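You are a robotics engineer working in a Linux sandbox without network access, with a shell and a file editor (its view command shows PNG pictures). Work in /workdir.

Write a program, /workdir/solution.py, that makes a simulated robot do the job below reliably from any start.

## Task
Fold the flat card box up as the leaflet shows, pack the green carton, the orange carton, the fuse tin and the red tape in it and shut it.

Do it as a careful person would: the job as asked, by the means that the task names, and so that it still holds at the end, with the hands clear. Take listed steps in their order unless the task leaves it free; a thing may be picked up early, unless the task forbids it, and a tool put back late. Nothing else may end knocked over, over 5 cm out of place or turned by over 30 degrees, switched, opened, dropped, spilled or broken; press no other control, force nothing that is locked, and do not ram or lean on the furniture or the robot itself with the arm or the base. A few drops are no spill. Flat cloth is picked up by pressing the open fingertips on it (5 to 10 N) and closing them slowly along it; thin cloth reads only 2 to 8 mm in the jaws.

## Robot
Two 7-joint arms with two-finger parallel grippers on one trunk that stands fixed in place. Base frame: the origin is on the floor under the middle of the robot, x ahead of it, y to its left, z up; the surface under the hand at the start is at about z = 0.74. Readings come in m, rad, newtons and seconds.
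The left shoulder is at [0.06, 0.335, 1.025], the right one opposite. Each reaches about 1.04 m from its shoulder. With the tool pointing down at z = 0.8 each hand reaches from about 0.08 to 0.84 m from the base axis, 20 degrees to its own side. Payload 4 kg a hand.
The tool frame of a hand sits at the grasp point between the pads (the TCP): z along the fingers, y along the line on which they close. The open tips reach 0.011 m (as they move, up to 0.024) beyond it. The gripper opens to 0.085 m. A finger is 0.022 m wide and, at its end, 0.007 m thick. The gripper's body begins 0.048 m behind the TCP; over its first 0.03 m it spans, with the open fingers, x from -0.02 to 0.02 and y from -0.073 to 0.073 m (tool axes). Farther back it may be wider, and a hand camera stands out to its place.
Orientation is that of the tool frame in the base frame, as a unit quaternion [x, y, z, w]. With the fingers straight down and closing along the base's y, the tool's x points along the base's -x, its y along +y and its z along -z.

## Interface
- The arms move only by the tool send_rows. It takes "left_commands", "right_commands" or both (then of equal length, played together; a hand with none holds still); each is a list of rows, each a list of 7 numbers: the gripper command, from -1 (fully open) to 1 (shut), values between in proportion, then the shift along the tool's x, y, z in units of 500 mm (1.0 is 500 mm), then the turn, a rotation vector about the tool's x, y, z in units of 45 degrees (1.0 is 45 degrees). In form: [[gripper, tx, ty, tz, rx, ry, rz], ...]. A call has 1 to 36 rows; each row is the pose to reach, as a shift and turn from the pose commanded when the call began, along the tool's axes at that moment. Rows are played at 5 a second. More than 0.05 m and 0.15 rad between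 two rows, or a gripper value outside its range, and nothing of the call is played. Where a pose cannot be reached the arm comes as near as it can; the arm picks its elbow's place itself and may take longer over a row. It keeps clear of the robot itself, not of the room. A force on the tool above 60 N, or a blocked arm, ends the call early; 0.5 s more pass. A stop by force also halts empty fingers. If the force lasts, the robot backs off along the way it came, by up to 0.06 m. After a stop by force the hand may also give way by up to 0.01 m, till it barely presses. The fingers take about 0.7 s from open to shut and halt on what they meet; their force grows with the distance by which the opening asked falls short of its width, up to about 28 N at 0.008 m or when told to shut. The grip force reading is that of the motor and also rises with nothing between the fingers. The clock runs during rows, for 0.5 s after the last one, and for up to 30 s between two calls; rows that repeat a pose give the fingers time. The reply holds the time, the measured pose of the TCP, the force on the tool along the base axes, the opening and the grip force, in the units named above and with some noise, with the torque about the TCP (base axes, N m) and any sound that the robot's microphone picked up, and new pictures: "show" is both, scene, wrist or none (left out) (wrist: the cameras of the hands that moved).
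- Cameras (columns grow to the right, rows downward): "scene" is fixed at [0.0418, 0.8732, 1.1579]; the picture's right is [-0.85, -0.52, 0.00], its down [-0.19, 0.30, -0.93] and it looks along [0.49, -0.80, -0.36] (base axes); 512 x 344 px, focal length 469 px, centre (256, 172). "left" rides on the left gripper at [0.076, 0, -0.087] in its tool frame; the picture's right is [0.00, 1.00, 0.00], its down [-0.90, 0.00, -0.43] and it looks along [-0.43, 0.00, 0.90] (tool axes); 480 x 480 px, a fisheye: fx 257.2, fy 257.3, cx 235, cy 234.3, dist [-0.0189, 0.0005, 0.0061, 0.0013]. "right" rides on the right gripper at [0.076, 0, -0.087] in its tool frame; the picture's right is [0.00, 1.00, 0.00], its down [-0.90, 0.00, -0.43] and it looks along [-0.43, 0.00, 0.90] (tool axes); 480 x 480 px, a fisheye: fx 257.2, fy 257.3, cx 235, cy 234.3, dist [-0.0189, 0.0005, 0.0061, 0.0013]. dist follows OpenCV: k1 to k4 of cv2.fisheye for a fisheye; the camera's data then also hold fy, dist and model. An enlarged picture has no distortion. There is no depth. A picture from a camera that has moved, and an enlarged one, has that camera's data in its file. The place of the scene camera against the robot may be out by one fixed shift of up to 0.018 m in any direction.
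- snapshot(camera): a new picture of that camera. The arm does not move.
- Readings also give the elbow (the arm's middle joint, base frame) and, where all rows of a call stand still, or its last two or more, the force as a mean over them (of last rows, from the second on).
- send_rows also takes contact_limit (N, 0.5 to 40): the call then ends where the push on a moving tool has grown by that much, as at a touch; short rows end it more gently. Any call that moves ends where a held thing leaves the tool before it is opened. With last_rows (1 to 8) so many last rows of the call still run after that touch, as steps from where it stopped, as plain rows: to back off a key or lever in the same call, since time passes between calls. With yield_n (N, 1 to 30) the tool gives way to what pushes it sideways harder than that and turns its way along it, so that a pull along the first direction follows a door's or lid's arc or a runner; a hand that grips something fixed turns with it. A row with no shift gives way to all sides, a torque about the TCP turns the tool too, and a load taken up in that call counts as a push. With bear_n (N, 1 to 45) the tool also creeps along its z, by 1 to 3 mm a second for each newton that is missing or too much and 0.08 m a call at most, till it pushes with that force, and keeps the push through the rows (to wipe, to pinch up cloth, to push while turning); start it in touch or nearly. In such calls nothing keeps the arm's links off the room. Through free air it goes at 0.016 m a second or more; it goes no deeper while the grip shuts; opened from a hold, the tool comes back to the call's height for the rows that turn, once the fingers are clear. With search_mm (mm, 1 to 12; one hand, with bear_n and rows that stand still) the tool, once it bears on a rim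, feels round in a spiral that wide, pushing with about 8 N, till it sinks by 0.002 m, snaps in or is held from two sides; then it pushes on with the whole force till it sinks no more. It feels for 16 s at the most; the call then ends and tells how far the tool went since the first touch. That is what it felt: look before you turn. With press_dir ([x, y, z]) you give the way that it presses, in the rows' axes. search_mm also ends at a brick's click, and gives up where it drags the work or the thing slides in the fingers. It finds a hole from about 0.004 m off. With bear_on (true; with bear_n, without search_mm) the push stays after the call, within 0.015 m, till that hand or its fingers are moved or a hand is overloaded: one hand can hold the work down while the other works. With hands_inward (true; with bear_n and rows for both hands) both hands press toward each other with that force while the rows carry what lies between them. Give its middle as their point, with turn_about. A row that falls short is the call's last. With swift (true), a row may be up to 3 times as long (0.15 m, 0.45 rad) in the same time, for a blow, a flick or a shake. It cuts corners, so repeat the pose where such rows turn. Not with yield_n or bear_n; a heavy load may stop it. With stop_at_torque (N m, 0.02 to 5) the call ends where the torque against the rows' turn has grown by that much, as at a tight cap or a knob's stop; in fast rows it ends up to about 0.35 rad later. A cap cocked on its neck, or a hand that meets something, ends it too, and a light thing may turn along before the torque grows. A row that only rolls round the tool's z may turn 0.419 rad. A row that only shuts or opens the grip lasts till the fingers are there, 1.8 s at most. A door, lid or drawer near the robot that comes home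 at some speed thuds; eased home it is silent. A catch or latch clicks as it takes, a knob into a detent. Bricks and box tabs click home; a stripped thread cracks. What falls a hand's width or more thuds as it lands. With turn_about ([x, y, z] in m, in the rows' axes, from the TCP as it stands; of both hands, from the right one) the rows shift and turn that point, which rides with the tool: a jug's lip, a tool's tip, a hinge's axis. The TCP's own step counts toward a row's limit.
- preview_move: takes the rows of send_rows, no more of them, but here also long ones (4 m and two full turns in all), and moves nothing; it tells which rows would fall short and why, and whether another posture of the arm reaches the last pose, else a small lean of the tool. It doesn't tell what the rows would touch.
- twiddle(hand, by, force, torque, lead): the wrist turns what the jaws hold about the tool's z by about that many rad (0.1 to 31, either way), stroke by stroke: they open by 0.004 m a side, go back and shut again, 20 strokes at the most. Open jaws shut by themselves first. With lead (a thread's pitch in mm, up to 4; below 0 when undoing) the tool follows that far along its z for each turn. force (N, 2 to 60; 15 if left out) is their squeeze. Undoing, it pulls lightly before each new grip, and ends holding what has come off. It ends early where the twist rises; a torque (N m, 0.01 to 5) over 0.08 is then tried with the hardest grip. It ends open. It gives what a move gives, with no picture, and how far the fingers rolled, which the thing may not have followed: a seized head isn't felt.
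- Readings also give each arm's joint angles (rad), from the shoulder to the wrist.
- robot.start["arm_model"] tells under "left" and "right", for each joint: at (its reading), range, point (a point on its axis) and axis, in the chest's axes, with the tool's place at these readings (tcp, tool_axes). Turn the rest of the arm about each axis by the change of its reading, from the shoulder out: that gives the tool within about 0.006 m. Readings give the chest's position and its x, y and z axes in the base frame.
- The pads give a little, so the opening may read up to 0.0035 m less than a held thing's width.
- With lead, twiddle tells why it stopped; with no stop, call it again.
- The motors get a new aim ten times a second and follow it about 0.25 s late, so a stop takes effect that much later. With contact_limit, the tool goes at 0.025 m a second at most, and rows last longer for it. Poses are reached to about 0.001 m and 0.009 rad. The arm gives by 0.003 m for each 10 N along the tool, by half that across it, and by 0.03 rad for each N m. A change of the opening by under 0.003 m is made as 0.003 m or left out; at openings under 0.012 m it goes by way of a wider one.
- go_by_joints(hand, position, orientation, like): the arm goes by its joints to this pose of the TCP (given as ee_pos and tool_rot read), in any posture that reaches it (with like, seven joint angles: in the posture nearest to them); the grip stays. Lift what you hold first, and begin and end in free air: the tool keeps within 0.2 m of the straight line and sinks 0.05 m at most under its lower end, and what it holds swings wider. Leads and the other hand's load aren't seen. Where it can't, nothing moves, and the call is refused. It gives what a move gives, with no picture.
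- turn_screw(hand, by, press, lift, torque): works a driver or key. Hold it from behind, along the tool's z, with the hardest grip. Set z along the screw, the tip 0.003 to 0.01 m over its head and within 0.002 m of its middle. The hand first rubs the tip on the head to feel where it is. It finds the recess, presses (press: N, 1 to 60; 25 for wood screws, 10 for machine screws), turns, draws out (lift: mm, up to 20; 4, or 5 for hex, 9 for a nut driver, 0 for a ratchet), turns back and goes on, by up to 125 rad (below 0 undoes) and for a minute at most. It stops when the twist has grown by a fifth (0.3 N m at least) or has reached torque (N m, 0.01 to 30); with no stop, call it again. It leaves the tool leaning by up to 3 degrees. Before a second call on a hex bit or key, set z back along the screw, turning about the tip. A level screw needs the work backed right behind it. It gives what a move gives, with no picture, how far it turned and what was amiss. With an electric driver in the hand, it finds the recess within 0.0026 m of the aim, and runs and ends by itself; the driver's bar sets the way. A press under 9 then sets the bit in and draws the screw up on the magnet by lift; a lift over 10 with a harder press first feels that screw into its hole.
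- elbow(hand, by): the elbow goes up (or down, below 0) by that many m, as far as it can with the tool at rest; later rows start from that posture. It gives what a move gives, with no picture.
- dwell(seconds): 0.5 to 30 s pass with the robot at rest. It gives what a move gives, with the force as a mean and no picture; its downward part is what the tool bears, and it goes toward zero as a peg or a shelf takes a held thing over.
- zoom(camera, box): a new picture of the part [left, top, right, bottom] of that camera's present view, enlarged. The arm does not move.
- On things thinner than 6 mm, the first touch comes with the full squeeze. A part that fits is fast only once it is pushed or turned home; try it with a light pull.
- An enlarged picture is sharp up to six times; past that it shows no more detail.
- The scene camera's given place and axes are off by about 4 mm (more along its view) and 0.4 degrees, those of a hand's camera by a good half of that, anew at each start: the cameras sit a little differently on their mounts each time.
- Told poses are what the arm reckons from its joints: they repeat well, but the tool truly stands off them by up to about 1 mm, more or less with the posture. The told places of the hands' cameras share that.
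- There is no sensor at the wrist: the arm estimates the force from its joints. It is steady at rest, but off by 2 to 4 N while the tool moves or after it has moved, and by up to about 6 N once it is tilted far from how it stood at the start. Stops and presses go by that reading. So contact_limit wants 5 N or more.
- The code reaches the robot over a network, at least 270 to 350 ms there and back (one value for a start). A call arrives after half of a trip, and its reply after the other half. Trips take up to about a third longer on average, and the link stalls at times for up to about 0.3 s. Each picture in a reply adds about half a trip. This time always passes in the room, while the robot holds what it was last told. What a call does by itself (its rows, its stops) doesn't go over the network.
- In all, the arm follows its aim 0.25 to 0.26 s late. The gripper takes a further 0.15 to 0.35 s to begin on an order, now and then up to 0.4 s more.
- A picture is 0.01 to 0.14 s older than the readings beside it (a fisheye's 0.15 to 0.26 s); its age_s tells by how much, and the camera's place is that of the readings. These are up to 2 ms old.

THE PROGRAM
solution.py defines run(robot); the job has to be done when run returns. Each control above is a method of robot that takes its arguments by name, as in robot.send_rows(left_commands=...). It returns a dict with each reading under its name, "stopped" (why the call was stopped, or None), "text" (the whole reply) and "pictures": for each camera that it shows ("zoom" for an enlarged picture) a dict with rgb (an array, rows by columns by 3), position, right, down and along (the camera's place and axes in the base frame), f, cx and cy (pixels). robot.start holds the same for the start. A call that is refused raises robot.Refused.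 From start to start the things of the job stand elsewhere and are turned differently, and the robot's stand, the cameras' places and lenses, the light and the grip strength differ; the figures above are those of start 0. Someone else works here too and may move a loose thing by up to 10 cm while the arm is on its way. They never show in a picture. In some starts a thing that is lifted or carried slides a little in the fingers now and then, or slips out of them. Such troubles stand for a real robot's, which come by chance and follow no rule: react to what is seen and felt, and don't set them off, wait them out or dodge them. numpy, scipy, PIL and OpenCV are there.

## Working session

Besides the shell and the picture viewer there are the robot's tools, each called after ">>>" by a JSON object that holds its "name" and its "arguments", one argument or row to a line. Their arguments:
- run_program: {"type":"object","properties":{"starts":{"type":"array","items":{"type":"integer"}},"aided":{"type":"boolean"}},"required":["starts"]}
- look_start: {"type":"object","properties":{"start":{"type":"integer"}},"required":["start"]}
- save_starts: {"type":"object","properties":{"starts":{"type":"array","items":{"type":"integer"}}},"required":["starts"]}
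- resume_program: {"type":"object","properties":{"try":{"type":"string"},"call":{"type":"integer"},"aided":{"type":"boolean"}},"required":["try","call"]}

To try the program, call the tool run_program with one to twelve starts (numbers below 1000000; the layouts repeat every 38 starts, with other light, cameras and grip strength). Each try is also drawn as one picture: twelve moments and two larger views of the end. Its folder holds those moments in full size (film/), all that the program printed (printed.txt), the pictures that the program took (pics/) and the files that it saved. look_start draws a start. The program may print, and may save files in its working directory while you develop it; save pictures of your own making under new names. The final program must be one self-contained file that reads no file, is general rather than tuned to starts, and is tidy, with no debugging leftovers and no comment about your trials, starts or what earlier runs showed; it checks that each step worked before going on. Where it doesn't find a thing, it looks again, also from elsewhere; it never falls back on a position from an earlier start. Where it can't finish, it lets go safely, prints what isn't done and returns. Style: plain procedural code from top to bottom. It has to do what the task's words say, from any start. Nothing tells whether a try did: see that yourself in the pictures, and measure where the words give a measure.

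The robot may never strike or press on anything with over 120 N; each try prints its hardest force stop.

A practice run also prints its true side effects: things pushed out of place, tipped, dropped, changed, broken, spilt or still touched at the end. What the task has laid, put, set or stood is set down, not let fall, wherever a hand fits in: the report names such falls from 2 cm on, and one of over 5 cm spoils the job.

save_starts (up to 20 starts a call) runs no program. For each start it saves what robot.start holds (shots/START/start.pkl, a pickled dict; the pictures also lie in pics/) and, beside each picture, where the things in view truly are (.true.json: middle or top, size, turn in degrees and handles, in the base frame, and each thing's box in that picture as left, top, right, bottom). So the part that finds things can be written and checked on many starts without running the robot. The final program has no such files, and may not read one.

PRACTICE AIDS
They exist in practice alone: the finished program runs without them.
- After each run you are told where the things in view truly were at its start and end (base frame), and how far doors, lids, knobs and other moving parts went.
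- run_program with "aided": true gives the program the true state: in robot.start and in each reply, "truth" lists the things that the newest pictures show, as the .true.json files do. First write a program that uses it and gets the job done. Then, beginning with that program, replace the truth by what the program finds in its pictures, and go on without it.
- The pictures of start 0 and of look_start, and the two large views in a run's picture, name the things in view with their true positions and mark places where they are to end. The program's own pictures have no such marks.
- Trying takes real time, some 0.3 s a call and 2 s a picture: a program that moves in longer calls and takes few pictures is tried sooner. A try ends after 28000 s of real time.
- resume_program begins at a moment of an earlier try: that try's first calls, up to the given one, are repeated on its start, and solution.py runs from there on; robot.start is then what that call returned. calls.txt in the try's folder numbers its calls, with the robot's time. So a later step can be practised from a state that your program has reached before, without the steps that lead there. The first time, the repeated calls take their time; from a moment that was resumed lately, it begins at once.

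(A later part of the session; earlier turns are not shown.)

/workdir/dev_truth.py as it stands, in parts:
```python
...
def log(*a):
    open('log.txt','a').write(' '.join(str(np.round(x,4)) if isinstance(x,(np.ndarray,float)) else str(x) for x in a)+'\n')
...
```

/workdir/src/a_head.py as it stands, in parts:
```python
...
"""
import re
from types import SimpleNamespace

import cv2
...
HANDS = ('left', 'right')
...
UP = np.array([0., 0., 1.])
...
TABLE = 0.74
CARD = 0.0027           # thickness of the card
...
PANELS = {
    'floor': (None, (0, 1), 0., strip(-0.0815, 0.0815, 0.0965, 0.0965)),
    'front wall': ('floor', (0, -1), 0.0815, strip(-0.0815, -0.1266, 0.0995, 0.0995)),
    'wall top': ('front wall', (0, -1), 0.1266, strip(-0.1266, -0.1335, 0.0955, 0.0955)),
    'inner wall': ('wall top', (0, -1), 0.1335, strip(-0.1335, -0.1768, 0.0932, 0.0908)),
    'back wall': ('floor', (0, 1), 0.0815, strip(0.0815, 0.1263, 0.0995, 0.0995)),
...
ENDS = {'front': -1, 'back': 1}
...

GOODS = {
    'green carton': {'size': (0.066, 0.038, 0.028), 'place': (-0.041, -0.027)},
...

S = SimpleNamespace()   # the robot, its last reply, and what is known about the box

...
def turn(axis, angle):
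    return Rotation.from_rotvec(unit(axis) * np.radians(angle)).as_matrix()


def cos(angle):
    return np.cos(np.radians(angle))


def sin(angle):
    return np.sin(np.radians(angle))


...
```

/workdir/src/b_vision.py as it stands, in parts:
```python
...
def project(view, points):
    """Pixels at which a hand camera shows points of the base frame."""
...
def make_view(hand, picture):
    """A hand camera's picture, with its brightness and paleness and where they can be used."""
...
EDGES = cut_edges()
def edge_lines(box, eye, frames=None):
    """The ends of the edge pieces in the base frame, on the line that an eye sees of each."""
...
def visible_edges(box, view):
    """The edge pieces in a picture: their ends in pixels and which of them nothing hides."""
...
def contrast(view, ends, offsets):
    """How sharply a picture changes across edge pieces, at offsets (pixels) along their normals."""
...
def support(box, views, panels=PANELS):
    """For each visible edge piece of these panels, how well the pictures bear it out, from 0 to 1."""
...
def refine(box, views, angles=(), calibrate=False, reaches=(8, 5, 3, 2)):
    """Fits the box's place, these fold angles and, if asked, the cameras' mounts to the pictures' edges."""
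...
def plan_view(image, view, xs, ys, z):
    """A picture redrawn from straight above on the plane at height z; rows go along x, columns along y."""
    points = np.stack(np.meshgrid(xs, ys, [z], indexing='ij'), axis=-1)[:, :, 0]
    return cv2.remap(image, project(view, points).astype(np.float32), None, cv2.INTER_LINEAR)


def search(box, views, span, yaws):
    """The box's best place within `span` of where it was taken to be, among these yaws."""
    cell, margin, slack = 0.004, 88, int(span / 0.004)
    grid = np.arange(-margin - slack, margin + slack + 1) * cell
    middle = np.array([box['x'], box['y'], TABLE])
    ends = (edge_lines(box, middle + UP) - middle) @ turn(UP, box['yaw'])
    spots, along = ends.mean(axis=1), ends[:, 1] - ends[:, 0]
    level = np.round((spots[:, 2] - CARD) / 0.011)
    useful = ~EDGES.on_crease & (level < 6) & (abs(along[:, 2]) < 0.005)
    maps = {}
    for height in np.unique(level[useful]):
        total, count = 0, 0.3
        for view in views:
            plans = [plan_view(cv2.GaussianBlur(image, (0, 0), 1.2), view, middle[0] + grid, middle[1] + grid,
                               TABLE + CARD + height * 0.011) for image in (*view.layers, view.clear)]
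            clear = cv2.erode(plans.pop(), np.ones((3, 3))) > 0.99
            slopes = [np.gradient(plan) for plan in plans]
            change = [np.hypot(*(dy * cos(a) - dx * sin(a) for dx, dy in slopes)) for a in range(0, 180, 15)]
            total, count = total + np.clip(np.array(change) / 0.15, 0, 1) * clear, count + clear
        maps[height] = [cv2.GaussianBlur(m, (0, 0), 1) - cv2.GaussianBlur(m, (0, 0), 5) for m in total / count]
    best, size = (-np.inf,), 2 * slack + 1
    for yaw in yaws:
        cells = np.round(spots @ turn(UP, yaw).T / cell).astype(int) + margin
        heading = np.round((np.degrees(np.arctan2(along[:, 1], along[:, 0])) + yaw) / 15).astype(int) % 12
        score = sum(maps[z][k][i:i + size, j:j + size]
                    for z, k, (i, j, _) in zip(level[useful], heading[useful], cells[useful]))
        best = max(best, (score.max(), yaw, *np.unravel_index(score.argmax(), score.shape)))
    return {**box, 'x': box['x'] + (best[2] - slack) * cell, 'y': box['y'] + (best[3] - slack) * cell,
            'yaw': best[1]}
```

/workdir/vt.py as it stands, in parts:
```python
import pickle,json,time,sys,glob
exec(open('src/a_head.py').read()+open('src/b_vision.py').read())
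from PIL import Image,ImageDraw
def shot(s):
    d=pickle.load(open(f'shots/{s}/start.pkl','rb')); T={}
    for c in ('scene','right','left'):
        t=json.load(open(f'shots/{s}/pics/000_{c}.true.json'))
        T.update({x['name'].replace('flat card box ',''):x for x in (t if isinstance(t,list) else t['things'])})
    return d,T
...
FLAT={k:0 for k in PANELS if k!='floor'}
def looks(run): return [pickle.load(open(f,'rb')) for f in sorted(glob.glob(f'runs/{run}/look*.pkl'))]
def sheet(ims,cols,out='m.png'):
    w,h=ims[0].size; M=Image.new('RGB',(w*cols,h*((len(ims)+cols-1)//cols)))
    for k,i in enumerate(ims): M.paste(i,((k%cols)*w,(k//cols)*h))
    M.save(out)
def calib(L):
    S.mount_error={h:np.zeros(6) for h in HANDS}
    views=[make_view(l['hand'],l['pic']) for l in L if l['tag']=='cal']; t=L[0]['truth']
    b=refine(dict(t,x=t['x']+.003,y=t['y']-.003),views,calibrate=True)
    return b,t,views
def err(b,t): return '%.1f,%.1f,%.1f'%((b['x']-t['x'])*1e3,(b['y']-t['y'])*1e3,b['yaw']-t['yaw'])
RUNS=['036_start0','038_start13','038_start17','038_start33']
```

```bash
cd /workdir && cp -r src src_bak1 && python3 - <<'E'
import re
a=open('src/a_head.py').read()
old=a[a.index("GOODS = {"):a.index("S = SimpleNamespace()")]
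new='''# For each of the goods: its size, its place in the box, its hue less that of the table's wood,
# and the saturation from which that hue counts.
GOODS = {
    'green carton': {'size': (0.066, 0.038, 0.028), 'place': (-0.041, 0.032), 'hue': (35, 150), 'vivid': 0.1},
    'orange carton': {'size': (0.06, 0.04, 0.024), 'place': (0.041, 0.032), 'hue': (-18, -4), 'vivid': 0.2},
    'fuse tin': {'size': (0.045, 0.045, 0.02), 'place': (-0.04, -0.028), 'hue': (165, 220), 'vivid': 0.18},
    'red tape': {'size': (0.052, 0.052, 0.019), 'place': (0.038, -0.028), 'hue': (-42, -17), 'vivid': 0.25},
}

'''
open('src/a_head.py','w').write(a.replace(old,new))
b=open('src/b_vision.py').read()
old=b[b.index("def search(box"):]
new='''def edge_maps(view, layers, xs, ys, z):
    """In a plan view: how much the layers change across lines of each heading (15 degrees apart), and where it is clear."""
    *plans, clear = [plan_view(cv2.GaussianBlur(image, (0, 0), 1.2), view, xs, ys, z) for image in (*layers, view.clear)]
    clear = cv2.erode(clear, np.ones((3, 3))) > 0.99
    slopes = [np.gradient(plan) for plan in plans]
    change = [sum((dy * cos(a) - dx * sin(a)) ** 2 for dx, dy in slopes) for a in range(0, 180, 15)]
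    return np.sqrt(change) * clear, clear


def heading_index(along, yaw):
    return np.round((np.degrees(np.arctan2(along[:, 1], along[:, 0])) + yaw) / 15).astype(int) % 12


def search(box, views, span, yaws):
    """The box's best place within `span` of where it was taken to be, among these yaws."""
    cell, margin, slack = 0.004, 88, int(span / 0.004)
    grid = np.arange(-margin - slack, margin + slack + 1) * cell
    middle = np.array([box['x'], box['y'], TABLE])
    ends = (edge_lines(box, middle + UP) - middle) @ turn(UP, box['yaw'])
    spots, along = ends.mean(axis=1), ends[:, 1] - ends[:, 0]
    level = np.round((spots[:, 2] - CARD) / 0.011)
    useful = ~EDGES.on_crease & (level < 6) & (abs(along[:, 2]) < 0.005)
    maps = {}
    for height in np.unique(level[useful]):
        total, count = 0, 0.3
        for view in views:
            change, clear = edge_maps(view, view.layers, middle[0] + grid, middle[1] + grid,
                                      TABLE + CARD + height * 0.011)
            total, count = total + np.minimum(change / 0.15, 1), count + clear
        maps[height] = [cv2.GaussianBlur(m, (0, 0), 1) - cv2.GaussianBlur(m, (0, 0), 5) for m in total / count]
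    best, size = (-np.inf,), 2 * slack + 1
    for yaw in yaws:
        cells = np.round(spots @ turn(UP, yaw).T / cell).astype(int) + margin
        score = sum(maps[z][k][i:i + size, j:j + size]
                    for z, k, (i, j, _) in zip(level[useful], heading_index(along, yaw)[useful], cells[useful]))
        best = max(best, (score.max(), yaw, *np.unravel_index(score.argmax(), score.shape)))
    return {**box, 'x': box['x'] + (best[2] - slack) * cell, 'y': box['y'] + (best[3] - slack) * cell,
            'yaw': best[1]}


def merit(box, view):
    """How well a picture bears out a state of the box; edges that would lie on one another count once."""
    pixels, seen = visible_edges(box, view)
    pixels = pixels[seen]
    marks = np.clip((contrast(view, pixels, [-1, 0, 1])[0].max(axis=1) - 0.06) / 0.14, 0, 1)
    start, along = pixels[:, 0], pixels[:, 1] - pixels[:, 0]
    apart = pixels.mean(axis=1)[:, None] - start
    share = np.clip(np.sum(apart * along, axis=2) / np.sum(along ** 2, axis=1), 0, 1)
    crowd = np.sum(np.linalg.norm(apart - share[..., None] * along, axis=2) < 2.5, axis=1)
    return np.sum((marks - 0.4) / np.maximum(crowd, 1) * np.minimum(np.linalg.norm(along, axis=1) / 12, 1))


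def states(name):
    """The fold angles that a panel, and those that move with it, may have."""
    if name.endswith('side'):
        ears = [name.replace('side', end + ' ear') for end in ENDS]
        return [{name: a, **dict.fromkeys(ears, e)} for a in range(0, 103, 3) for e in ((0, -20, -40) if a > 83 else (0,))]
    if name == 'front wall':
        rolled = [(0, 0, 0), (2, 12, 2), (2, 25, 2), (3, 35, 3), (4, 45, 3), (5, 54, 4), (6, 63, 4), (20, 63, 4),
                  (35, 63, 4), (45, 64, 4), (52, 66, 34), (60, 66, 50), (90, 94, 86)]
        return [dict(zip(('front wall', 'wall top', 'inner wall'), angles)) for angles in rolled]
    if name == 'back wall':
        return ([{name: a, 'lid': 0} for a in range(0, 50, 2)]
                + [{name: a, 'lid': b} for a in (46, 54, 62, 70, 78, 84, 88) for b in range(5, 96, 3)])
    return [{name: a} for a in range(-60 if 'ear' in name else 0, 112, 2)]


def rim(name, size):
    """Points round the top of one of the goods, from its middle, and the way that the rim runs at each."""
    if 'carton' in name:
        corners = np.array([(-1, -1, 0), (1, -1, 0), (1, 1, 0), (-1, 1, 0)]) * size / 2
        points = np.concatenate([np.linspace(a, b, 8, endpoint=False)
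                                 for a, b in zip(corners, np.roll(corners, -1, axis=0))])
    else:
        points = np.array([(cos(a), sin(a), 0) for a in np.arange(32) * 11.25]) * size[0] / 2
    along = np.roll(points, -1, axis=0) - points
    return points + along / 2, along


def tint(view, name):
    """For each pixel: 1 in the colour of this one of the goods, 0 where pale as in a glare, else -1."""
    hue, vivid, _ = cv2.split(cv2.cvtColor(np.maximum(view.rgb - 8, 0), cv2.COLOR_RGB2HSV))
    wood = np.median(hue[(vivid > 0.35) & (view.clear > 0)])
    low, high = GOODS[name]['hue']
    own = ((hue - wood - low) % 360 < high - low) & (vivid > GOODS[name]['vivid'])
    return np.float32(np.where(own, 1, np.where(vivid < 0.27, 0, -1)))


def match_good(view, name, middle, span, cell, sizes, feet, yaws):
    """The best place for one of the goods near a middle, among these ways of lying, heights and yaws."""
    margin, slack = int(0.042 / cell), int(span / cell)
    grid, width = np.arange(-margin - slack, margin + slack + 1) * cell, 2 * slack + 1
    layers, colour, best = cv2.split(np.log(view.rgb)), tint(view, name), SimpleNamespace(score=-np.inf)
    for size, foot in product(sizes, feet):
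        plane = middle[0] + grid, middle[1] + grid, foot + size[2]
        change = edge_maps(view, layers, *plane)[0]
        edges, colours = change / (change + cell * 40), plan_view(colour, view, *plane)
        points, along = rim(name, size)
        for yaw in yaws if 'carton' in name else [0]:
            outer, inner = (np.round(points @ turn(UP, yaw).T * share / cell).astype(int) + margin for share in (1, 0.8))
            score = sum(edges[k, i:i + width, j:j + width] + 0.3 * colours[m:m + width, n:n + width]
                        for k, (i, j, _), (m, n, _) in zip(heading_index(along, yaw), outer, inner)) / len(points)
            if score.max() > best.score:
                i, j = np.array(np.unravel_index(score.argmax(), score.shape)) + margin
                best = SimpleNamespace(score=score.max(), size=size, yaw=yaw,
                                       foot=np.array([plane[0][i], plane[1][j], foot]))
    return best


def spot_good(view, name):
    """Where a picture shows one of the goods best: flat or, for a carton, on its side."""
    length, width, height = GOODS[name]['size']
    sizes = [(length, width, height), (length, height, width)][:1 + ('carton' in name)]
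    middle = view.position + view.axes[:, 2] * 0.12
    good = match_good(view, name, middle, 0.24, 0.003, sizes, [TABLE + 0.007], np.arange(0, 180, 7.5))
    return match_good(view, name, good.foot, 0.014, 0.001, sizes, TABLE + np.arange(0, 0.016, 0.003),
                      good.yaw + np.arange(-6, 7, 2))
'''
open('src/b_vision.py','w').write(b.replace(old,new))
a=open('src/a_head.py').read()
open('src/a_head.py','w').write(a.replace("import re\n","import re\nfrom itertools import product\n"))
E
cat > t10.py <<'E'
from vt import *
S.mount_error={h:np.zeros(6) for h in HANDS}
def ev(v,T,tag,names=GOODS):
    o=[]
    for k in names:
        g=spot_good(v,k); t=T[k]; e=(g.foot-(*t['centre'][:2],t['foot_top_z'][0]))*1e3; ey=(g.yaw-t['yaw']+90)%180-90 if 'carton' in k else 0
        o.append((k,g.score,*e,ey,g.size!=GOODS[k]['size']))
        if np.hypot(*e[:2])>7 or abs(ey)>5 or o[-1][-1]: print('  BAD',tag,k,np.round(o[-1][1:],2))
    return o
def summ(R):
    for k in GOODS:
        A=np.array([r[1:] for r in R if r[0]==k and np.hypot(*r[2:4])<7],float); print(k,len(A),'score',np.round(np.sort(A[:,0])[[0,1,len(A)//2,-1]],2),'mean',np.round(A[:,1:5].mean(0),1),'sd',np.round(A[:,1:5].std(0),1))
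if __name__=='__main__':
    R=[]; t0=time.time()
    for s in range(38):
        d,T=shot(s); R+=ev(make_view('right',d['pictures']['right']),T,s,[k for k in GOODS if k in T])
    print((time.time()-t0)/38); summ(R); R=[]
    for r in ['037_start0']+RUNS[1:]:
        for n,l in enumerate(looks(r)):
            if l['tag']=='good': R+=ev(make_view('right',l['pic']),l['T'],(r,n),[k for k in GOODS if k in l['seen']])
    summ(R)
E
python3 t10.py
```

```text
  BAD 1 green carton [  1.02  -9.78 -23.97   4.     0.     1.  ]
  BAD 3 green carton [ 0.99 -4.49 -6.86  1.    0.    0.  ]
  BAD 4 fuse tin [   0.62   54.12 -118.9   -11.      0.      0.  ]
  BAD 4 red tape [ 1.    1.12 -8.9   4.    0.    0.  ]
  BAD 7 green carton [ 1.02 -7.76 -1.99 -8.    1.5   1.  ]
  BAD 9 green carton [ 1.01 -2.57 -9.4   4.   -0.5   1.  ]
  BAD 12 green carton [ 1.05  0.4  -5.5  -8.   -0.5   1.  ]
  BAD 12 orange carton [  1.    5.4 -15.5 -11.   -6.5   1. ]
  BAD 14 green carton [ 0.95 -5.87 -1.28 -8.    6.5   1.  ]
  BAD 15 green carton [ 1.04 -1.37 -7.64  1.    0.5   1.  ]
  BAD 21 green carton [ 1.02 -0.76 -8.22  4.    0.    1.  ]
  BAD 23 green carton [  1.04   0.78  -6.   -11.     1.     1.  ]
  BAD 24 green carton [  1.07   5.58  -5.71 -11.    -0.5    1.  ]
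  BAD 26 green carton [ 1.03  0.57 -5.66 -8.   -1.5   1.  ]
  BAD 27 green carton [  0.55  38.14 -35.42 -11.    63.     1.  ]
  BAD 27 orange carton [  1.01   4.14 -31.42   4.    -4.5    1.  ]
  BAD 28 green carton [  0.99   2.27  -6.25 -11.    -3.     1.  ]
  BAD 28 orange carton [ 0.98  3.27 -7.25  4.    0.5   0.  ]
  BAD 30 green carton [ 1.03  3.46 -7.75 -2.    0.    1.  ]
  BAD 30 orange carton [  0.97   0.46 -16.75 -11.     5.5    1.  ]
  BAD 31 green carton [ 0.98  8.68 -8.52  4.   -0.5   1.  ]
  BAD 31 orange carton [  0.78  34.68  93.48 -11.    42.5    1.  ]
  BAD 32 green carton [  1.02  -5.6  -16.82  -2.     1.     0.  ]
  BAD 35 green carton [ 0.98 -2.69 -4.4  -2.   -2.5   1.  ]
  BAD 36 green carton [  1.03  -5.44  -1.85 -11.     0.5    1.  ]
  BAD 36 orange carton [  1.01  -4.44 -17.85   1.    -2.     1.  ]
  BAD 37 green carton [ 1.01  4.05 -5.76  4.    1.5   1.  ]
0.9670526604903372
green carton 26 score [0.9  0.93 1.01 1.09] mean [-0.6 -1.6 -4.5 -0.3] sd [2.3 2.6 5.  1.9]
orange carton 32 score [0.87 0.96 1.07 1.12] mean [-0.6 -1.   0.3  0.1] sd [2.3 1.9 3.4 1. ]
fuse tin 37 score [0.91 0.91 0.98 1.03] mean [-0.6 -1.   0.8  0. ] sd [1.9 1.7 3.6 0. ]
red tape 37 score [0.98 0.99 1.05 1.1 ] mean [-0.5 -1.6  1.9  0. ] sd [2.5 1.7 2.8 0. ]
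  BAD ('037_start0', 19) green carton [  1.03  -6.83 -17.88   9.    -2.5    0.  ]
  BAD ('037_start0', 20) orange carton [  0.94  -3.38 -13.52  12.    -2.5    0.  ]
  BAD ('037_start0', 21) orange carton [  0.82 -18.02 -17.79  -3.    38.     1.  ]
  BAD ('038_start13', 33) green carton [  1.03  -2.23 -16.46   6.     0.5    0.  ]
  BAD ('038_start13', 33) fuse tin [ 0.95  6.77 -9.46  4.    0.    0.  ]
  BAD ('038_start13', 34) green carton [  0.75   9.35 -20.97  -3.    74.     1.  ]
  BAD ('038_start13', 35) green carton [   0.56 -190.26 -247.72    9.     17.5     1.  ]
  BAD ('038_start13', 35) fuse tin [   0.49 -174.26 -309.72   12.      0.      0.  ]
  BAD ('038_start13', 36) green carton [   0.55 -188.66 -237.57    3.     -6.5     1.  ]
  BAD ('038_start13', 36) fuse tin [   0.49 -164.66 -305.57    0.      0.      0.  ]
  BAD ('038_start17', 32) green carton [  0.88   5.78   0.61 -11.     1.     1.  ]
  BAD ('038_start17', 33) green carton [   0.6  -138.57 -360.2    -3.     84.      0.  ]
  BAD ('038_start17', 34) green carton [  1.04  -0.49 -11.67   6.    -2.     0.  ]
  BAD ('038_start17', 34) orange carton [  0.58 -83.49 -21.67   6.     1.     1.  ]
  BAD ('038_start17', 35) green carton [  0.74 -21.25  -1.24  -3.    67.     1.  ]
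  BAD ('038_start17', 35) orange carton [   0.54 -426.25 -268.24   -3.     63.      1.  ]
  BAD ('038_start17', 35) fuse tin [   0.45 -377.25 -370.24    6.      0.      0.  ]
  BAD ('038_start33', 32) green carton [  1.04   2.08   1.71 -11.    -0.5    1.  ]
  BAD ('038_start33', 33) green carton [   0.62  -45.24 -318.24    3.    -69.5     1.  ]
  BAD ('038_start33', 34) orange carton [  0.77 -28.41 -22.34  -3.    82.     1.  ]
  BAD ('038_start33', 35) orange carton [  0.75 -29.33 -23.52  -3.    81.5    1.  ]
  BAD ('038_start33', 36) orange carton [   0.64 -185.49 -206.      6.    -60.5     1.  ]
  BAD ('038_start33', 36) fuse tin [   0.53  -96.49 -288.      6.      0.      0.  ]
green carton 9 score [0.88 0.98 1.04 1.07] mean [-1.  -0.2 -3.6  0.6] sd [3.3 2.6 5.3 1.1]
orange carton 11 score [1.03 1.1  1.13 1.15] mean [-0.3  0.2 -0.4  0.3] sd [1.5 1.5 1.5 1.4]
fuse tin 13 score [0.84 0.9  1.04 1.07] mean [-1.4 -0.1 -0.1  0. ] sd [1.6 2.5 2.  0. ]
red tape 18 score [1.06 1.08 1.1  1.13] mean [-0.3 -0.2  0.7  0. ] sd [1.8 1.7 2.2 0. ]
```

```bash
cd /workdir && python3 - <<'E'
from vt import *
L=looks('038_start33'); M=looks('038_start13'); N=looks('038_start17')
ims=[Image.fromarray(l['pic']['rgb']) for l in (L[35],L[36],M[34])]
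print(L[35]['T']['fuse tin'],L[36]['T']['fuse tin'])
sheet(ims,3)
E
```

```text
{'name': 'fuse tin', 'centre': [0.539, -0.064, 0.75], 'size': [0.045, 0.045, 0.02], 'yaw': -36.0, 'tilt': 180, 'foot_top_z': [0.74, 0.76]} {'name': 'fuse tin', 'centre': [0.481, 0.084, 0.753], 'size': [0.045, 0.045, 0.02], 'yaw': -36.0, 'tilt': 180, 'foot_top_z': [0.743, 0.763]}
```

View /workdir/m.png

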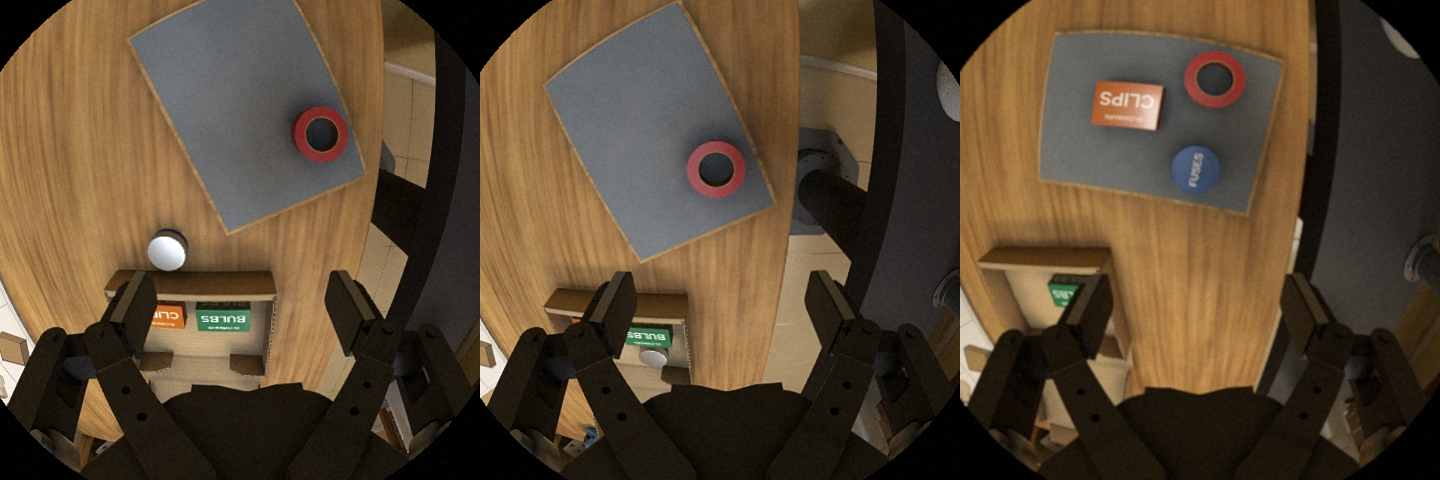

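```bash
cd /workdir && python3 - <<'E'
b=open('src/b_vision.py').read()
old=b[b.index("def rim(name, size):"):]
new='''def rim(name, size, yaws):
    """Points round the foot of one of the goods, from its middle, and the outward normal at each, for each yaw."""
    if 'carton' in name:
        outward = np.repeat(1j ** np.arange(4), 6)
        points = outward * (1 + 1j * np.tile(np.linspace(-0.8, 0.8, 6), 4))
    else:
        points = outward = np.exp(2j * np.pi * np.arange(24) / 24)
    points = (points.real * size[0] + 1j * points.imag * size[1]) / 2
    turned = np.exp(1j * np.radians(yaws))[:, None]
    return [np.stack([v.real, v.imag, 0 * v.real], axis=-1) for v in (points * turned, outward * turned)]


def tint(view, name):
    """For each pixel: 1 in the colour of this one of the goods, 0 where pale as in a glare, else -1."""
    hue, vivid, light = cv2.split(cv2.cvtColor(np.maximum(view.rgb - 8, 0), cv2.COLOR_RGB2HSV))
    wood = (vivid > 0.35) & (view.clear > 0)
    low, high = GOODS[name]['hue']
    own = ((hue - np.median(hue[wood]) - low) % 360 < high - low) & (vivid > GOODS[name]['vivid'])
    light /= np.median(light[wood])
    return np.float32(np.where(own & (light > 0.25), 1, np.where((vivid < 0.27) & (light > 0.5), 0, -1)))


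def likeness(view, image, name, size, places, gap):
    """How like one of the goods a picture (log colours and tint) is at each place (x, y, z of the foot, yaw)."""
    def look(points):
        return cv2.remap(image, project(view, points).astype(np.float32), None, cv2.INTER_LINEAR,
                         borderMode=cv2.BORDER_REPLICATE)

    def edge(inside, outside):
        change = np.linalg.norm((inside - outside)[..., :3], axis=-1)
        return change / (change + 0.3)

    foot, outward = rim(name, size, places[:, 3])
    foot, top = foot + places[:, None, :3], UP * size[2]
    outline = foot + top * (np.sum((view.position - foot) * outward, axis=-1, keepdims=True) < 0)
    on_top, off_top, inside, outside = (look(line + outward * way) for line in (foot + top, outline)
                                        for way in (-gap, gap))
    colour = look(foot + top - outward * 0.005)[..., 3] - np.maximum(outside[..., 3], 0)
    return np.mean(0.5 * edge(on_top, off_top) + 0.5 * edge(inside, outside) + 0.3 * colour, axis=1)


def spot_good(view, name):
    """Where a picture shows one of the goods best: flat or, for a carton, on its side."""
    length, width, height = GOODS[name]['size']
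    carton, colour, found = 'carton' in name, tint(view, name), []
    image, random = np.dstack([np.log(view.rgb), colour]), np.random.default_rng(0)
    xs, ys = (middle + np.arange(-0.3, 0.3, 0.005) for middle in view.position[:2])
    i, j = np.nonzero(cv2.blur(plan_view(colour, view, xs, ys, TABLE + 0.007 + height), (6, 6)) > -0.4)
    for size in [(length, width, height), (length, height, width)][:1 + carton]:
        places = np.column_stack([xs[i], ys[j], np.full(len(i), TABLE + 0.007), random.uniform(0, 180, len(i))])
        for gap in np.geomspace(0.007, 0.001, 10):
            if len(places):
                scores = likeness(view, image, name, size, places, gap)
                kept = places[np.argsort(-scores)[:max(4, int(gap * 8000))]]
                places = np.repeat(kept, 600 // len(kept), axis=0)
                change = random.normal(size=places.shape) * gap * (0.5, 0.5, 1, 700 + 4e5 * gap)
                sight = (places[:, :3] - view.position) / (places[:, 2:3] + size[2] - view.position[2])
                change[:, 2] = np.clip(places[:, 2] + change[:, 2], TABLE, TABLE + 0.015) - places[:, 2]
                change[:, :2] += sight[:, :2] * change[:, 2:3]
                places = np.vstack([kept, places + change])
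        if len(places):
            found.append(SimpleNamespace(score=scores.max(), size=size, foot=kept[0, :3], yaw=kept[0, 3]))
    return max(found, key=lambda good: good.score, default=None)
'''
open('src/b_vision.py','w').write(b.replace(old,new))
a=open('src/a_head.py').read()
open('src/a_head.py','w').write(a.replace("from itertools import product\n",""))
t=open('t10.py').read()
t=t.replace("g=spot_good(v,k); t=T[k];","g=spot_good(v,k); t=T[k]\n        if g is None: print('  none',tag,k); continue\n        1;").replace("print('  BAD',tag,k,np.round(o[-1][1:],2))","print('  BAD',tag,k[:6],'%.2f (%.0f %.0f %.0f) %.0f %d'%o[-1][1:])")
t=t.replace("if k in l['seen']]","if k in l['seen'] and l['T'][k]['centre'][1]<-.03]")
open('t10.py','w').write(t)
E
python3 t10.py
```

```text
  BAD 2 red ta 0.82 (5 -6 4) 0 0
  BAD 4 green  0.66 (-1 -7 4) 1 0
  BAD 4 fuse t 0.64 (-0 -8 4) 0 0
  BAD 4 red ta 0.65 (0 -7 4) 0 0
  BAD 6 orange 0.69 (-9 -14 4) 0 1
  BAD 7 green  0.64 (-8 -3 -2) -0 1
  BAD 9 green  0.64 (-4 -9 2) 2 1
  BAD 10 green  0.62 (-7 -5 -1) 1 1
  BAD 12 orange 0.62 (8 -24 4) 4 1
  BAD 21 green  0.66 (-2 -7 -0) 1 1
  BAD 26 green  0.69 (2 -6 -8) 0 1
  BAD 28 green  0.57 (4 -10 3) -1 1
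  BAD 28 orange 0.56 (5 -15 4) -4 1
  BAD 30 green  0.69 (-2 -6 -8) -0 1
  BAD 31 orange 0.56 (18 -9 4) -10 1
  BAD 34 orange 0.71 (1 1 -11) -3 1
  BAD 36 green  0.69 (-6 -7 -3) -2 1
  BAD 36 orange 0.65 (-6 -5 -11) -1 1
1.108602712028905
green carton 31 score [0.53 0.59 0.69 0.9 ] mean [-0.1 -1.6  2.6 -0.2] sd [2.  2.  3.  0.8]
orange carton 33 score [0.59 0.6  0.72 0.84] mean [-0.6 -1.7  3.5 -0.2] sd [2.4 2.2 2.6 1.1]
fuse tin 37 score [0.57 0.6  0.7  0.77] mean [-0.6 -1.   2.1  0. ] sd [2.1 1.8 2.2 0. ]
red tape 36 score [0.57 0.62 0.77 0.88] mean [-0.6 -1.4  3.7  0. ] sd [2.3 1.7 0.9 0. ]
  BAD ('038_start33', 32) green  0.74 (2 2 -11) -1 1
green carton 4 score [0.71 0.72 0.74 0.77] mean [ 0.1  1.1 -2.3 -0.3] sd [1.7 1.4 5.3 0.3]
orange carton 11 score [0.78 0.79 0.84 0.89] mean [-0.2 -0.6  3.5  0.3] sd [1.4 1.1 1.2 0.6]
fuse tin 13 score [0.63 0.68 0.75 0.79] mean [-0.6  0.5 -0.4  0. ] sd [1.8 2.6 2.5 0. ]
red tape 18 score [0.81 0.84 0.86 0.92] mean [-0.2 -0.5  3.1  0. ] sd [1.7 1.4 1.  0. ]
```

```bash
cd /workdir && python3 - <<'E'
b=open('src/b_vision.py').read()
old=b[b.index("def rim(name, size, yaws):"):]
new='''def fit_box(box, view, panels):
    """The box as a picture shows it, near where it was taken to be; these panels may be folded any way."""
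    def folded():
        return [name for name in FLAT if abs(box[name]) > 10]

    for _ in range(1 + bool(panels)):
        box = refine(box, [view], folded())
        for name in panels:
            box = max(({**box, **state} for state in states(name)), key=lambda trial: merit(trial, view))
    return refine(box, [view], folded(), reaches=(3, 2, 2))


def rim(name, yaws):
    """Points round the foot of one of the goods, from its middle, and the outward normal at each, for each yaw."""
    length, width, _ = GOODS[name]['size']
    if 'carton' in name:
        outward = np.repeat(1j ** np.arange(4), 6)
        points = outward * (1 + 1j * np.tile(np.linspace(-0.85, 0.85, 6), 4))
    else:
        points = outward = np.exp(2j * np.pi * np.arange(24) / 24)
    points = (points.real * length + 1j * points.imag * width) / 2
    turned = np.exp(1j * np.radians(yaws))[:, None]
    return [np.stack([v.real, v.imag, 0 * v.real], axis=-1) for v in (points * turned, outward * turned)]


def tint(view, name):
    """For each pixel: 1 in the colour of this one of the goods, 0 where pale as in a glare, else -1."""
    hue, vivid, light = cv2.split(cv2.cvtColor(np.maximum(view.rgb - 8, 0), cv2.COLOR_RGB2HSV))
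    wood = (vivid > 0.35) & (view.clear > 0)
    low, high = GOODS[name]['hue']
    own = ((hue - np.median(hue[wood]) - low) % 360 < high - low) & (vivid > GOODS[name]['vivid'])
    light /= np.median(light[wood])
    return np.float32(np.where(own & (light > 0.25), 1, np.where((vivid < 0.27) & (light > 0.5), 0, -1)))


def likeness(view, image, name, places, gap):
    """How like one of the goods a picture (log colours and tint) is at each place (x, y, z of the foot, yaw)."""
    def look(points):
        return cv2.remap(image, project(view, points).astype(np.float32), None, cv2.INTER_LINEAR,
                         borderMode=cv2.BORDER_REPLICATE)

    def edge(line):
        change = np.linalg.norm((look(line - outward * gap) - look(line + outward * gap))[..., :3], axis=-1)
        return change / (change + 0.3)

    foot, outward = rim(name, places[:, 3])
    foot, top = foot + places[:, None, :3], UP * GOODS[name]['size'][2]
    outline = foot + top * (np.sum((view.position - foot) * outward, axis=-1, keepdims=True) < 0)
    colour = look(foot + top - outward * 0.005)[..., 3] - np.maximum(look(outline + outward * 2 * gap)[..., 3], 0)
    return np.mean(0.5 * edge(foot + top) + 0.5 * edge(outline) + 0.3 * colour, axis=1)


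def spot_good(view, name):
    """Where a picture shows one of the goods best. The best places are scattered anew, ever more finely."""
    height, colour, random = GOODS[name]['size'][2], tint(view, name), np.random.default_rng(0)
    image = np.dstack([np.log(view.rgb), colour])
    xs, ys = (middle + np.arange(-0.3, 0.3, 0.005) for middle in view.position[:2])
    likely = cv2.blur(plan_view(colour + 1, view, xs, ys, TABLE + 0.007 + height), (6, 6))
    i, j = np.nonzero(likely >= min(0.6, likely.max()))
    places = np.column_stack([xs[i], ys[j], np.full(len(i), TABLE + 0.007), random.uniform(0, 180, len(i))])
    for spread in np.geomspace(0.007, 0.0008, 12):
        scores = likeness(view, image, name, places, max(spread, 0.0015))
        kept = places[np.argsort(-scores)[:int(spread * 8000)]]
        places = np.repeat(kept, 600 // len(kept), axis=0)
        change = random.normal(size=places.shape) * spread * (0.5, 0.5, 1, 700 + 4e5 * spread)
        change[:, 2] = np.clip(places[:, 2] + change[:, 2], TABLE, TABLE + 0.012) - places[:, 2]
        sight = (places[:, :2] - view.position[:2]) / (places[:, 2:3] + height - view.position[2])
        change[:, :2] += sight * change[:, 2:3]
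        places = np.vstack([kept, places + change])
    return SimpleNamespace(score=scores.max(), foot=kept[0, :3], yaw=kept[0, 3])


def spot_goods(view):
    """The goods that a picture shows. Where two seem to lie in one place, the better match has it."""
    seen = {}
    for name, good in sorted(((name, spot_good(view, name)) for name in GOODS), key=lambda item: -item[1].score):
        if good.score > 0.5 and all(np.linalg.norm(good.foot - taken.foot) > 0.03 for taken in seen.values()):
            seen[name] = good
    return seen
'''
b=b.replace(old,new)
b=b.replace("""                + [{name: a, 'lid': b} for a in (46, 54, 62, 70, 78, 84, 88) for b in range(5, 96, 3)])""",
"""                + [{name: a, 'lid': b, 'lid flap': 90 if a + b > 165 else 52}
                   for a in (46, 54, 62, 70, 78, 84, 88) for b in range(5, 96, 3)])""")
open('src/b_vision.py','w').write(b)
a=open('src/a_head.py').read()
a=a.replace("\n\n# For each of the goods:","\nFLAT = dict.fromkeys(list(PANELS)[1:], 0)\n\n# For each of the goods:").replace("-0.028)","-0.029)")
open('src/a_head.py','w').write(a)
t=open('t10.py').read()
t=t.replace("g.size!=GOODS[k]['size']","0")
open('t10.py','w').write(t)
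E
sed -i "s/^FLAT=.*//" vt.py; python3 t10.py
cat > t11.py <<'E'
from vt import *
for r in RUNS:
    L=looks(r); b,t,views=calib(L); off={k:b[k]-t[k] for k in('x','y','yaw')}; print(r,'cal',err(b,t),' '.join('%.2f'%support(b,[v]).mean() for v in views))
    if r==RUNS[0]: L=L[:12]+looks('037_start0')
    out=[]; prev=None; t0=time.time()
    for n,l in enumerate(L):
        t=l['truth']
        if l['tag'] in('cal','good'): prev=t; continue
        v=make_view(l['hand'],l['pic']); box={**prev,**{k:l['prior'][k] for k in('x','y','yaw')}}; box['x']+=.002; box['y']-=.002
        P=[p for p in l['panels'] if p not in('wall top','inner wall','lid') and not(l['tag']=='fold_side' and 'ear' in p)]
        if l['tag']=='fold_side' and P: P=['left side','right side']
        box=fit_box(box,v,P); prev=box
        s='%s(%.2f)'%(err({k:box[k]-off[k] for k in off},t),support(box,[v]).mean())
        bad=[k for k in FLAT if abs(box[k]-t[k])>6 or k in P]
        out.append(s+''.join(' %s%.0f/%.0f'%(''.join(w[0] for w in p.split()).upper(),box[p],t[p]) for p in bad))
    print('  ',' | '.join(out),'%.0fs'%(time.time()-t0))
E
python3 t11.py
```

```text
  BAD 15 fuse t 0.85 (-7 1 -4) 0 0
  BAD 35 fuse t 0.80 (6 4 -7) 0 0
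0.6480927467346191
green carton 38 score [0.69 0.72 0.84 1.01] mean [-0.2 -0.4 -1.9 -0. ] sd [2.2 1.7 2.9 0.7]
orange carton 38 score [0.69 0.75 0.92 1.01] mean [-0.5 -0.7  0.1 -0. ] sd [2.3 1.6 1.7 0.9]
fuse tin 36 score [0.72 0.73 0.8  0.87] mean [-0.2  0.3 -4.4  0. ] sd [2.3 2.  4.  0. ]
red tape 38 score [0.83 0.83 0.91 0.99] mean [-0.4 -0.7 -0.5  0. ] sd [2.2 1.8 2.2 0. ]
green carton 4 score [0.83 0.85 0.88 0.89] mean [-1.   1.7 -5.7  0.3] sd [1.3 1.8 1.8 1. ]
orange carton 11 score [0.94 0.95 0.98 1.04] mean [-0.4  0.6 -1.8  0.1] sd [1.6 1.8 2.1 0.4]
fuse tin 13 score [0.73 0.78 0.84 0.89] mean [-0.8  2.4 -4.7  0. ] sd [1.8 2.  1.9 0. ]
red tape 18 score [0.94 0.94 0.97 1.03] mean [-0.6  0.6 -0.7  0. ] sd [1.6 1.9 1.6 0. ]
036_start0 cal 0.5,-0.9,-0.1 1.00 1.00 0.99 1.00 0.99 0.98 0.98 0.95
   -0.5,0.3,-0.0(0.98) | 0.0,-0.3,0.0(0.93) LS93/90 RS6/0 | 0.4,-0.5,0.0(0.90) | -0.3,-0.6,-0.1(0.93) | -0.6,0.7,-0.1(0.83) | 0.2,-0.4,0.1(0.89) LS89/90 RS86/87 | -0.1,0.9,0.1(0.93) RBE-15/-22 | -0.0,-0.1,0.3(0.85) LS98/83 LFE-29/-40 LBE92/94 RBE92/93 | 0.3,-0.8,0.3(0.87) LFE-31/-40 | 0.3,-0.1,-0.2(0.94) LFE89/89 RFE86/86 | 0.5,-1.0,-0.1(0.89) | 0.0,-0.7,0.0(0.92) FW91/89 LFE83/90 | 0.6,0.3,-0.1(0.88) | 0.2,-0.1,0.1(0.93) RFE83/90 | 0.3,-0.2,0.2(0.94) RFE83/90 | 0.2,0.3,0.0(0.96) LLW98/99 | 0.6,0.2,0.1(0.95) | 0.3,-0.3,0.5(0.94) RLW98/99 | 0.1,-0.1,0.6(0.95) | 0.3,-4.6,-0.3(0.87) FW96/89 LF36/50 | -0.5,-0.3,0.1(0.92) LF37/50 | -0.2,0.1,-0.3(0.94) BW33/34 LLW108/99 8s
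038_start13 cal 1.3,0.2,-0.3 1.00 1.00 0.99 1.00 1.00 0.94 0.98 0.94
   0.4,-0.5,0.2(0.96) | 0.4,0.0,0.0(0.95) LS95/92 RS6/0 | -0.8,0.3,-0.0(0.89) | 0.0,-0.3,-0.1(0.93) | -0.0,-0.5,-0.1(0.81) | 0.4,-0.3,0.2(0.86) LS93/90 RS91/91 | -0.1,-0.5,0.3(0.85) | 0.3,0.1,0.0(0.85) LBE87/88 RFE-30/-39 RBE86/87 | -0.0,-1.1,0.1(0.87) RFE-31/-39 | 0.3,-2.3,0.3(0.90) LFE88/88 RFE88/88 | 0.4,-1.0,0.3(0.92) | 0.3,-1.8,0.3(0.92) FW91/89 LFE83/90 | -0.1,-0.6,0.2(0.90) | 0.0,0.1,-0.0(0.92) LBE97/98 RFE97/90 RBE95/97 | 0.4,-1.0,0.0(0.76) RFE98/90 | 0.3,-1.8,0.2(0.88) RFE97/90 | 0.3,-0.7,0.3(0.92) RFE97/90 | -0.5,0.6,0.2(0.94) LLW98/100 RFE101/90 | 0.6,-1.1,0.5(0.94) RFE101/90 | 0.1,0.2,0.1(0.94) RFE102/90 RLW98/99 | 0.5,-2.0,0.3(0.92) RFE102/90 | -0.3,0.0,0.4(0.91) LF51/50 RFE103/90 | 0.0,-0.7,0.1(0.89) RFE100/90 | 0.3,-1.2,0.4(0.89) BW33/34 LLW109/99 | -0.5,-1.3,0.2(0.82) BW88/87 LBE97/89 RBE97/89 15s
038_start17 cal -0.4,-0.3,-0.2 1.00 1.00 0.99 0.99 1.00 0.99 0.99 0.99
   0.3,-1.5,-0.0(0.99) | 0.1,0.5,0.1(0.95) LS6/0 RS95/91 | -0.6,1.0,-0.1(0.94) | 0.5,0.4,-0.0(0.92) | 0.4,0.6,0.1(0.93) | -0.6,-0.7,-0.0(0.87) LS96/92 RS93/90 | 0.1,1.1,-0.1(0.94) | -0.4,-0.2,0.1(0.77) LS104/84 LBE90/88 RBE86/87 | -0.3,-1.9,0.1(0.75) LS119/84 | 0.1,0.5,-0.1(0.88) LS113/85 LFE94/88 RFE88/88 | 0.1,-2.0,-0.0(0.74) LS119/85 | 0.7,0.2,-0.1(0.87) FW90/89 LS112/91 | 0.2,1.0,-0.1(0.89) LS119/91 | -0.0,-0.7,0.1(0.86) LS113/90 LBE99/97 RFE96/90 RBE99/96 | -0.6,0.5,0.0(0.75) LS113/90 LFE97/90 RFE96/90 | 0.8,-0.0,0.3(0.89) LS112/90 | 0.1,1.1,0.3(0.94) LS111/90 | 0.0,-1.0,0.1(0.85) LS113/90 LLW98/100 | -0.2,0.1,0.0(0.93) LS114/90 | -0.9,-0.8,-0.2(0.85) LS113/90 LBE111/97 RFE96/90 RLW99/100 | -0.7,-0.4,-0.3(0.90) LS119/90 LBE107/97 RFE96/90 | -0.7,-4.9,-0.1(0.79) FW97/89 LF33/49 LS112/90 LBE104/97 RFE100/90 | 0.6,0.9,0.1(0.87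) LF34/49 LS118/90 RFE102/90 | -0.1,0.3,-0.3(0.85) BW33/34 LF41/49 LS119/90 LBE105/97 RFE96/90 | -0.2,3.4,0.1(0.93) BW91/87 LBE97/89 RBE96/89 11s
038_start33 cal 0.2,0.2,0.0 0.98 0.99 0.96 1.00 0.98 0.99 1.00 1.00
   -0.2,0.3,0.0(0.99) | 0.3,0.4,-0.2(0.94) LS96/93 RS3/0 | 0.1,0.1,-0.2(0.86) | -0.1,-0.3,-0.0(0.88) LFE-35/-42 | -0.5,0.4,-0.1(0.95) | 0.5,-0.5,-0.1(0.81) LS93/90 RS94/91 | 0.1,0.6,-0.1(0.92) | 0.3,-0.1,-0.0(0.83) LFE-31/-42 LBE88/89 RFE-33/-40 RBE86/88 | 0.6,-1.3,-0.0(0.82) LFE-30/-42 RFE-32/-40 | -0.1,-0.5,-0.1(0.97) LFE90/88 RFE90/88 | 0.2,-1.1,-0.1(0.85) | -0.1,-0.1,-0.1(0.93) FW90/89 | -0.5,-0.0,-0.1(0.90) | 0.7,-0.0,-0.1(0.91) LBE97/98 RFE82/90 RBE100/97 | 0.4,0.3,-0.2(0.86) RFE83/90 | 0.3,-0.4,-0.0(0.93) LFE83/90 RFE83/90 | -0.3,0.3,-0.2(0.93) LFE83/90 RFE83/90 | 0.3,0.3,-0.3(0.94) LFE83/90 LLW104/100 RFE83/90 | 0.4,-0.0,-0.2(0.94) LFE83/90 RFE83/90 | 0.6,0.1,0.1(0.91) LFE83/90 RFE83/90 RLW98/100 | 0.0,-0.4,0.2(0.93) LFE83/90 RFE83/90 | 0.5,0.7,0.3(0.88) LF50/50 LFE83/90 | -0.1,-0.0,-0.0(0.93) RFE84/90 | -0.1,-0.4,0.1(0.95) BW34/34 | -0.4,3.3,0.1(0.94) BW91/87 LBE98/89 RBE97/89 11s
```

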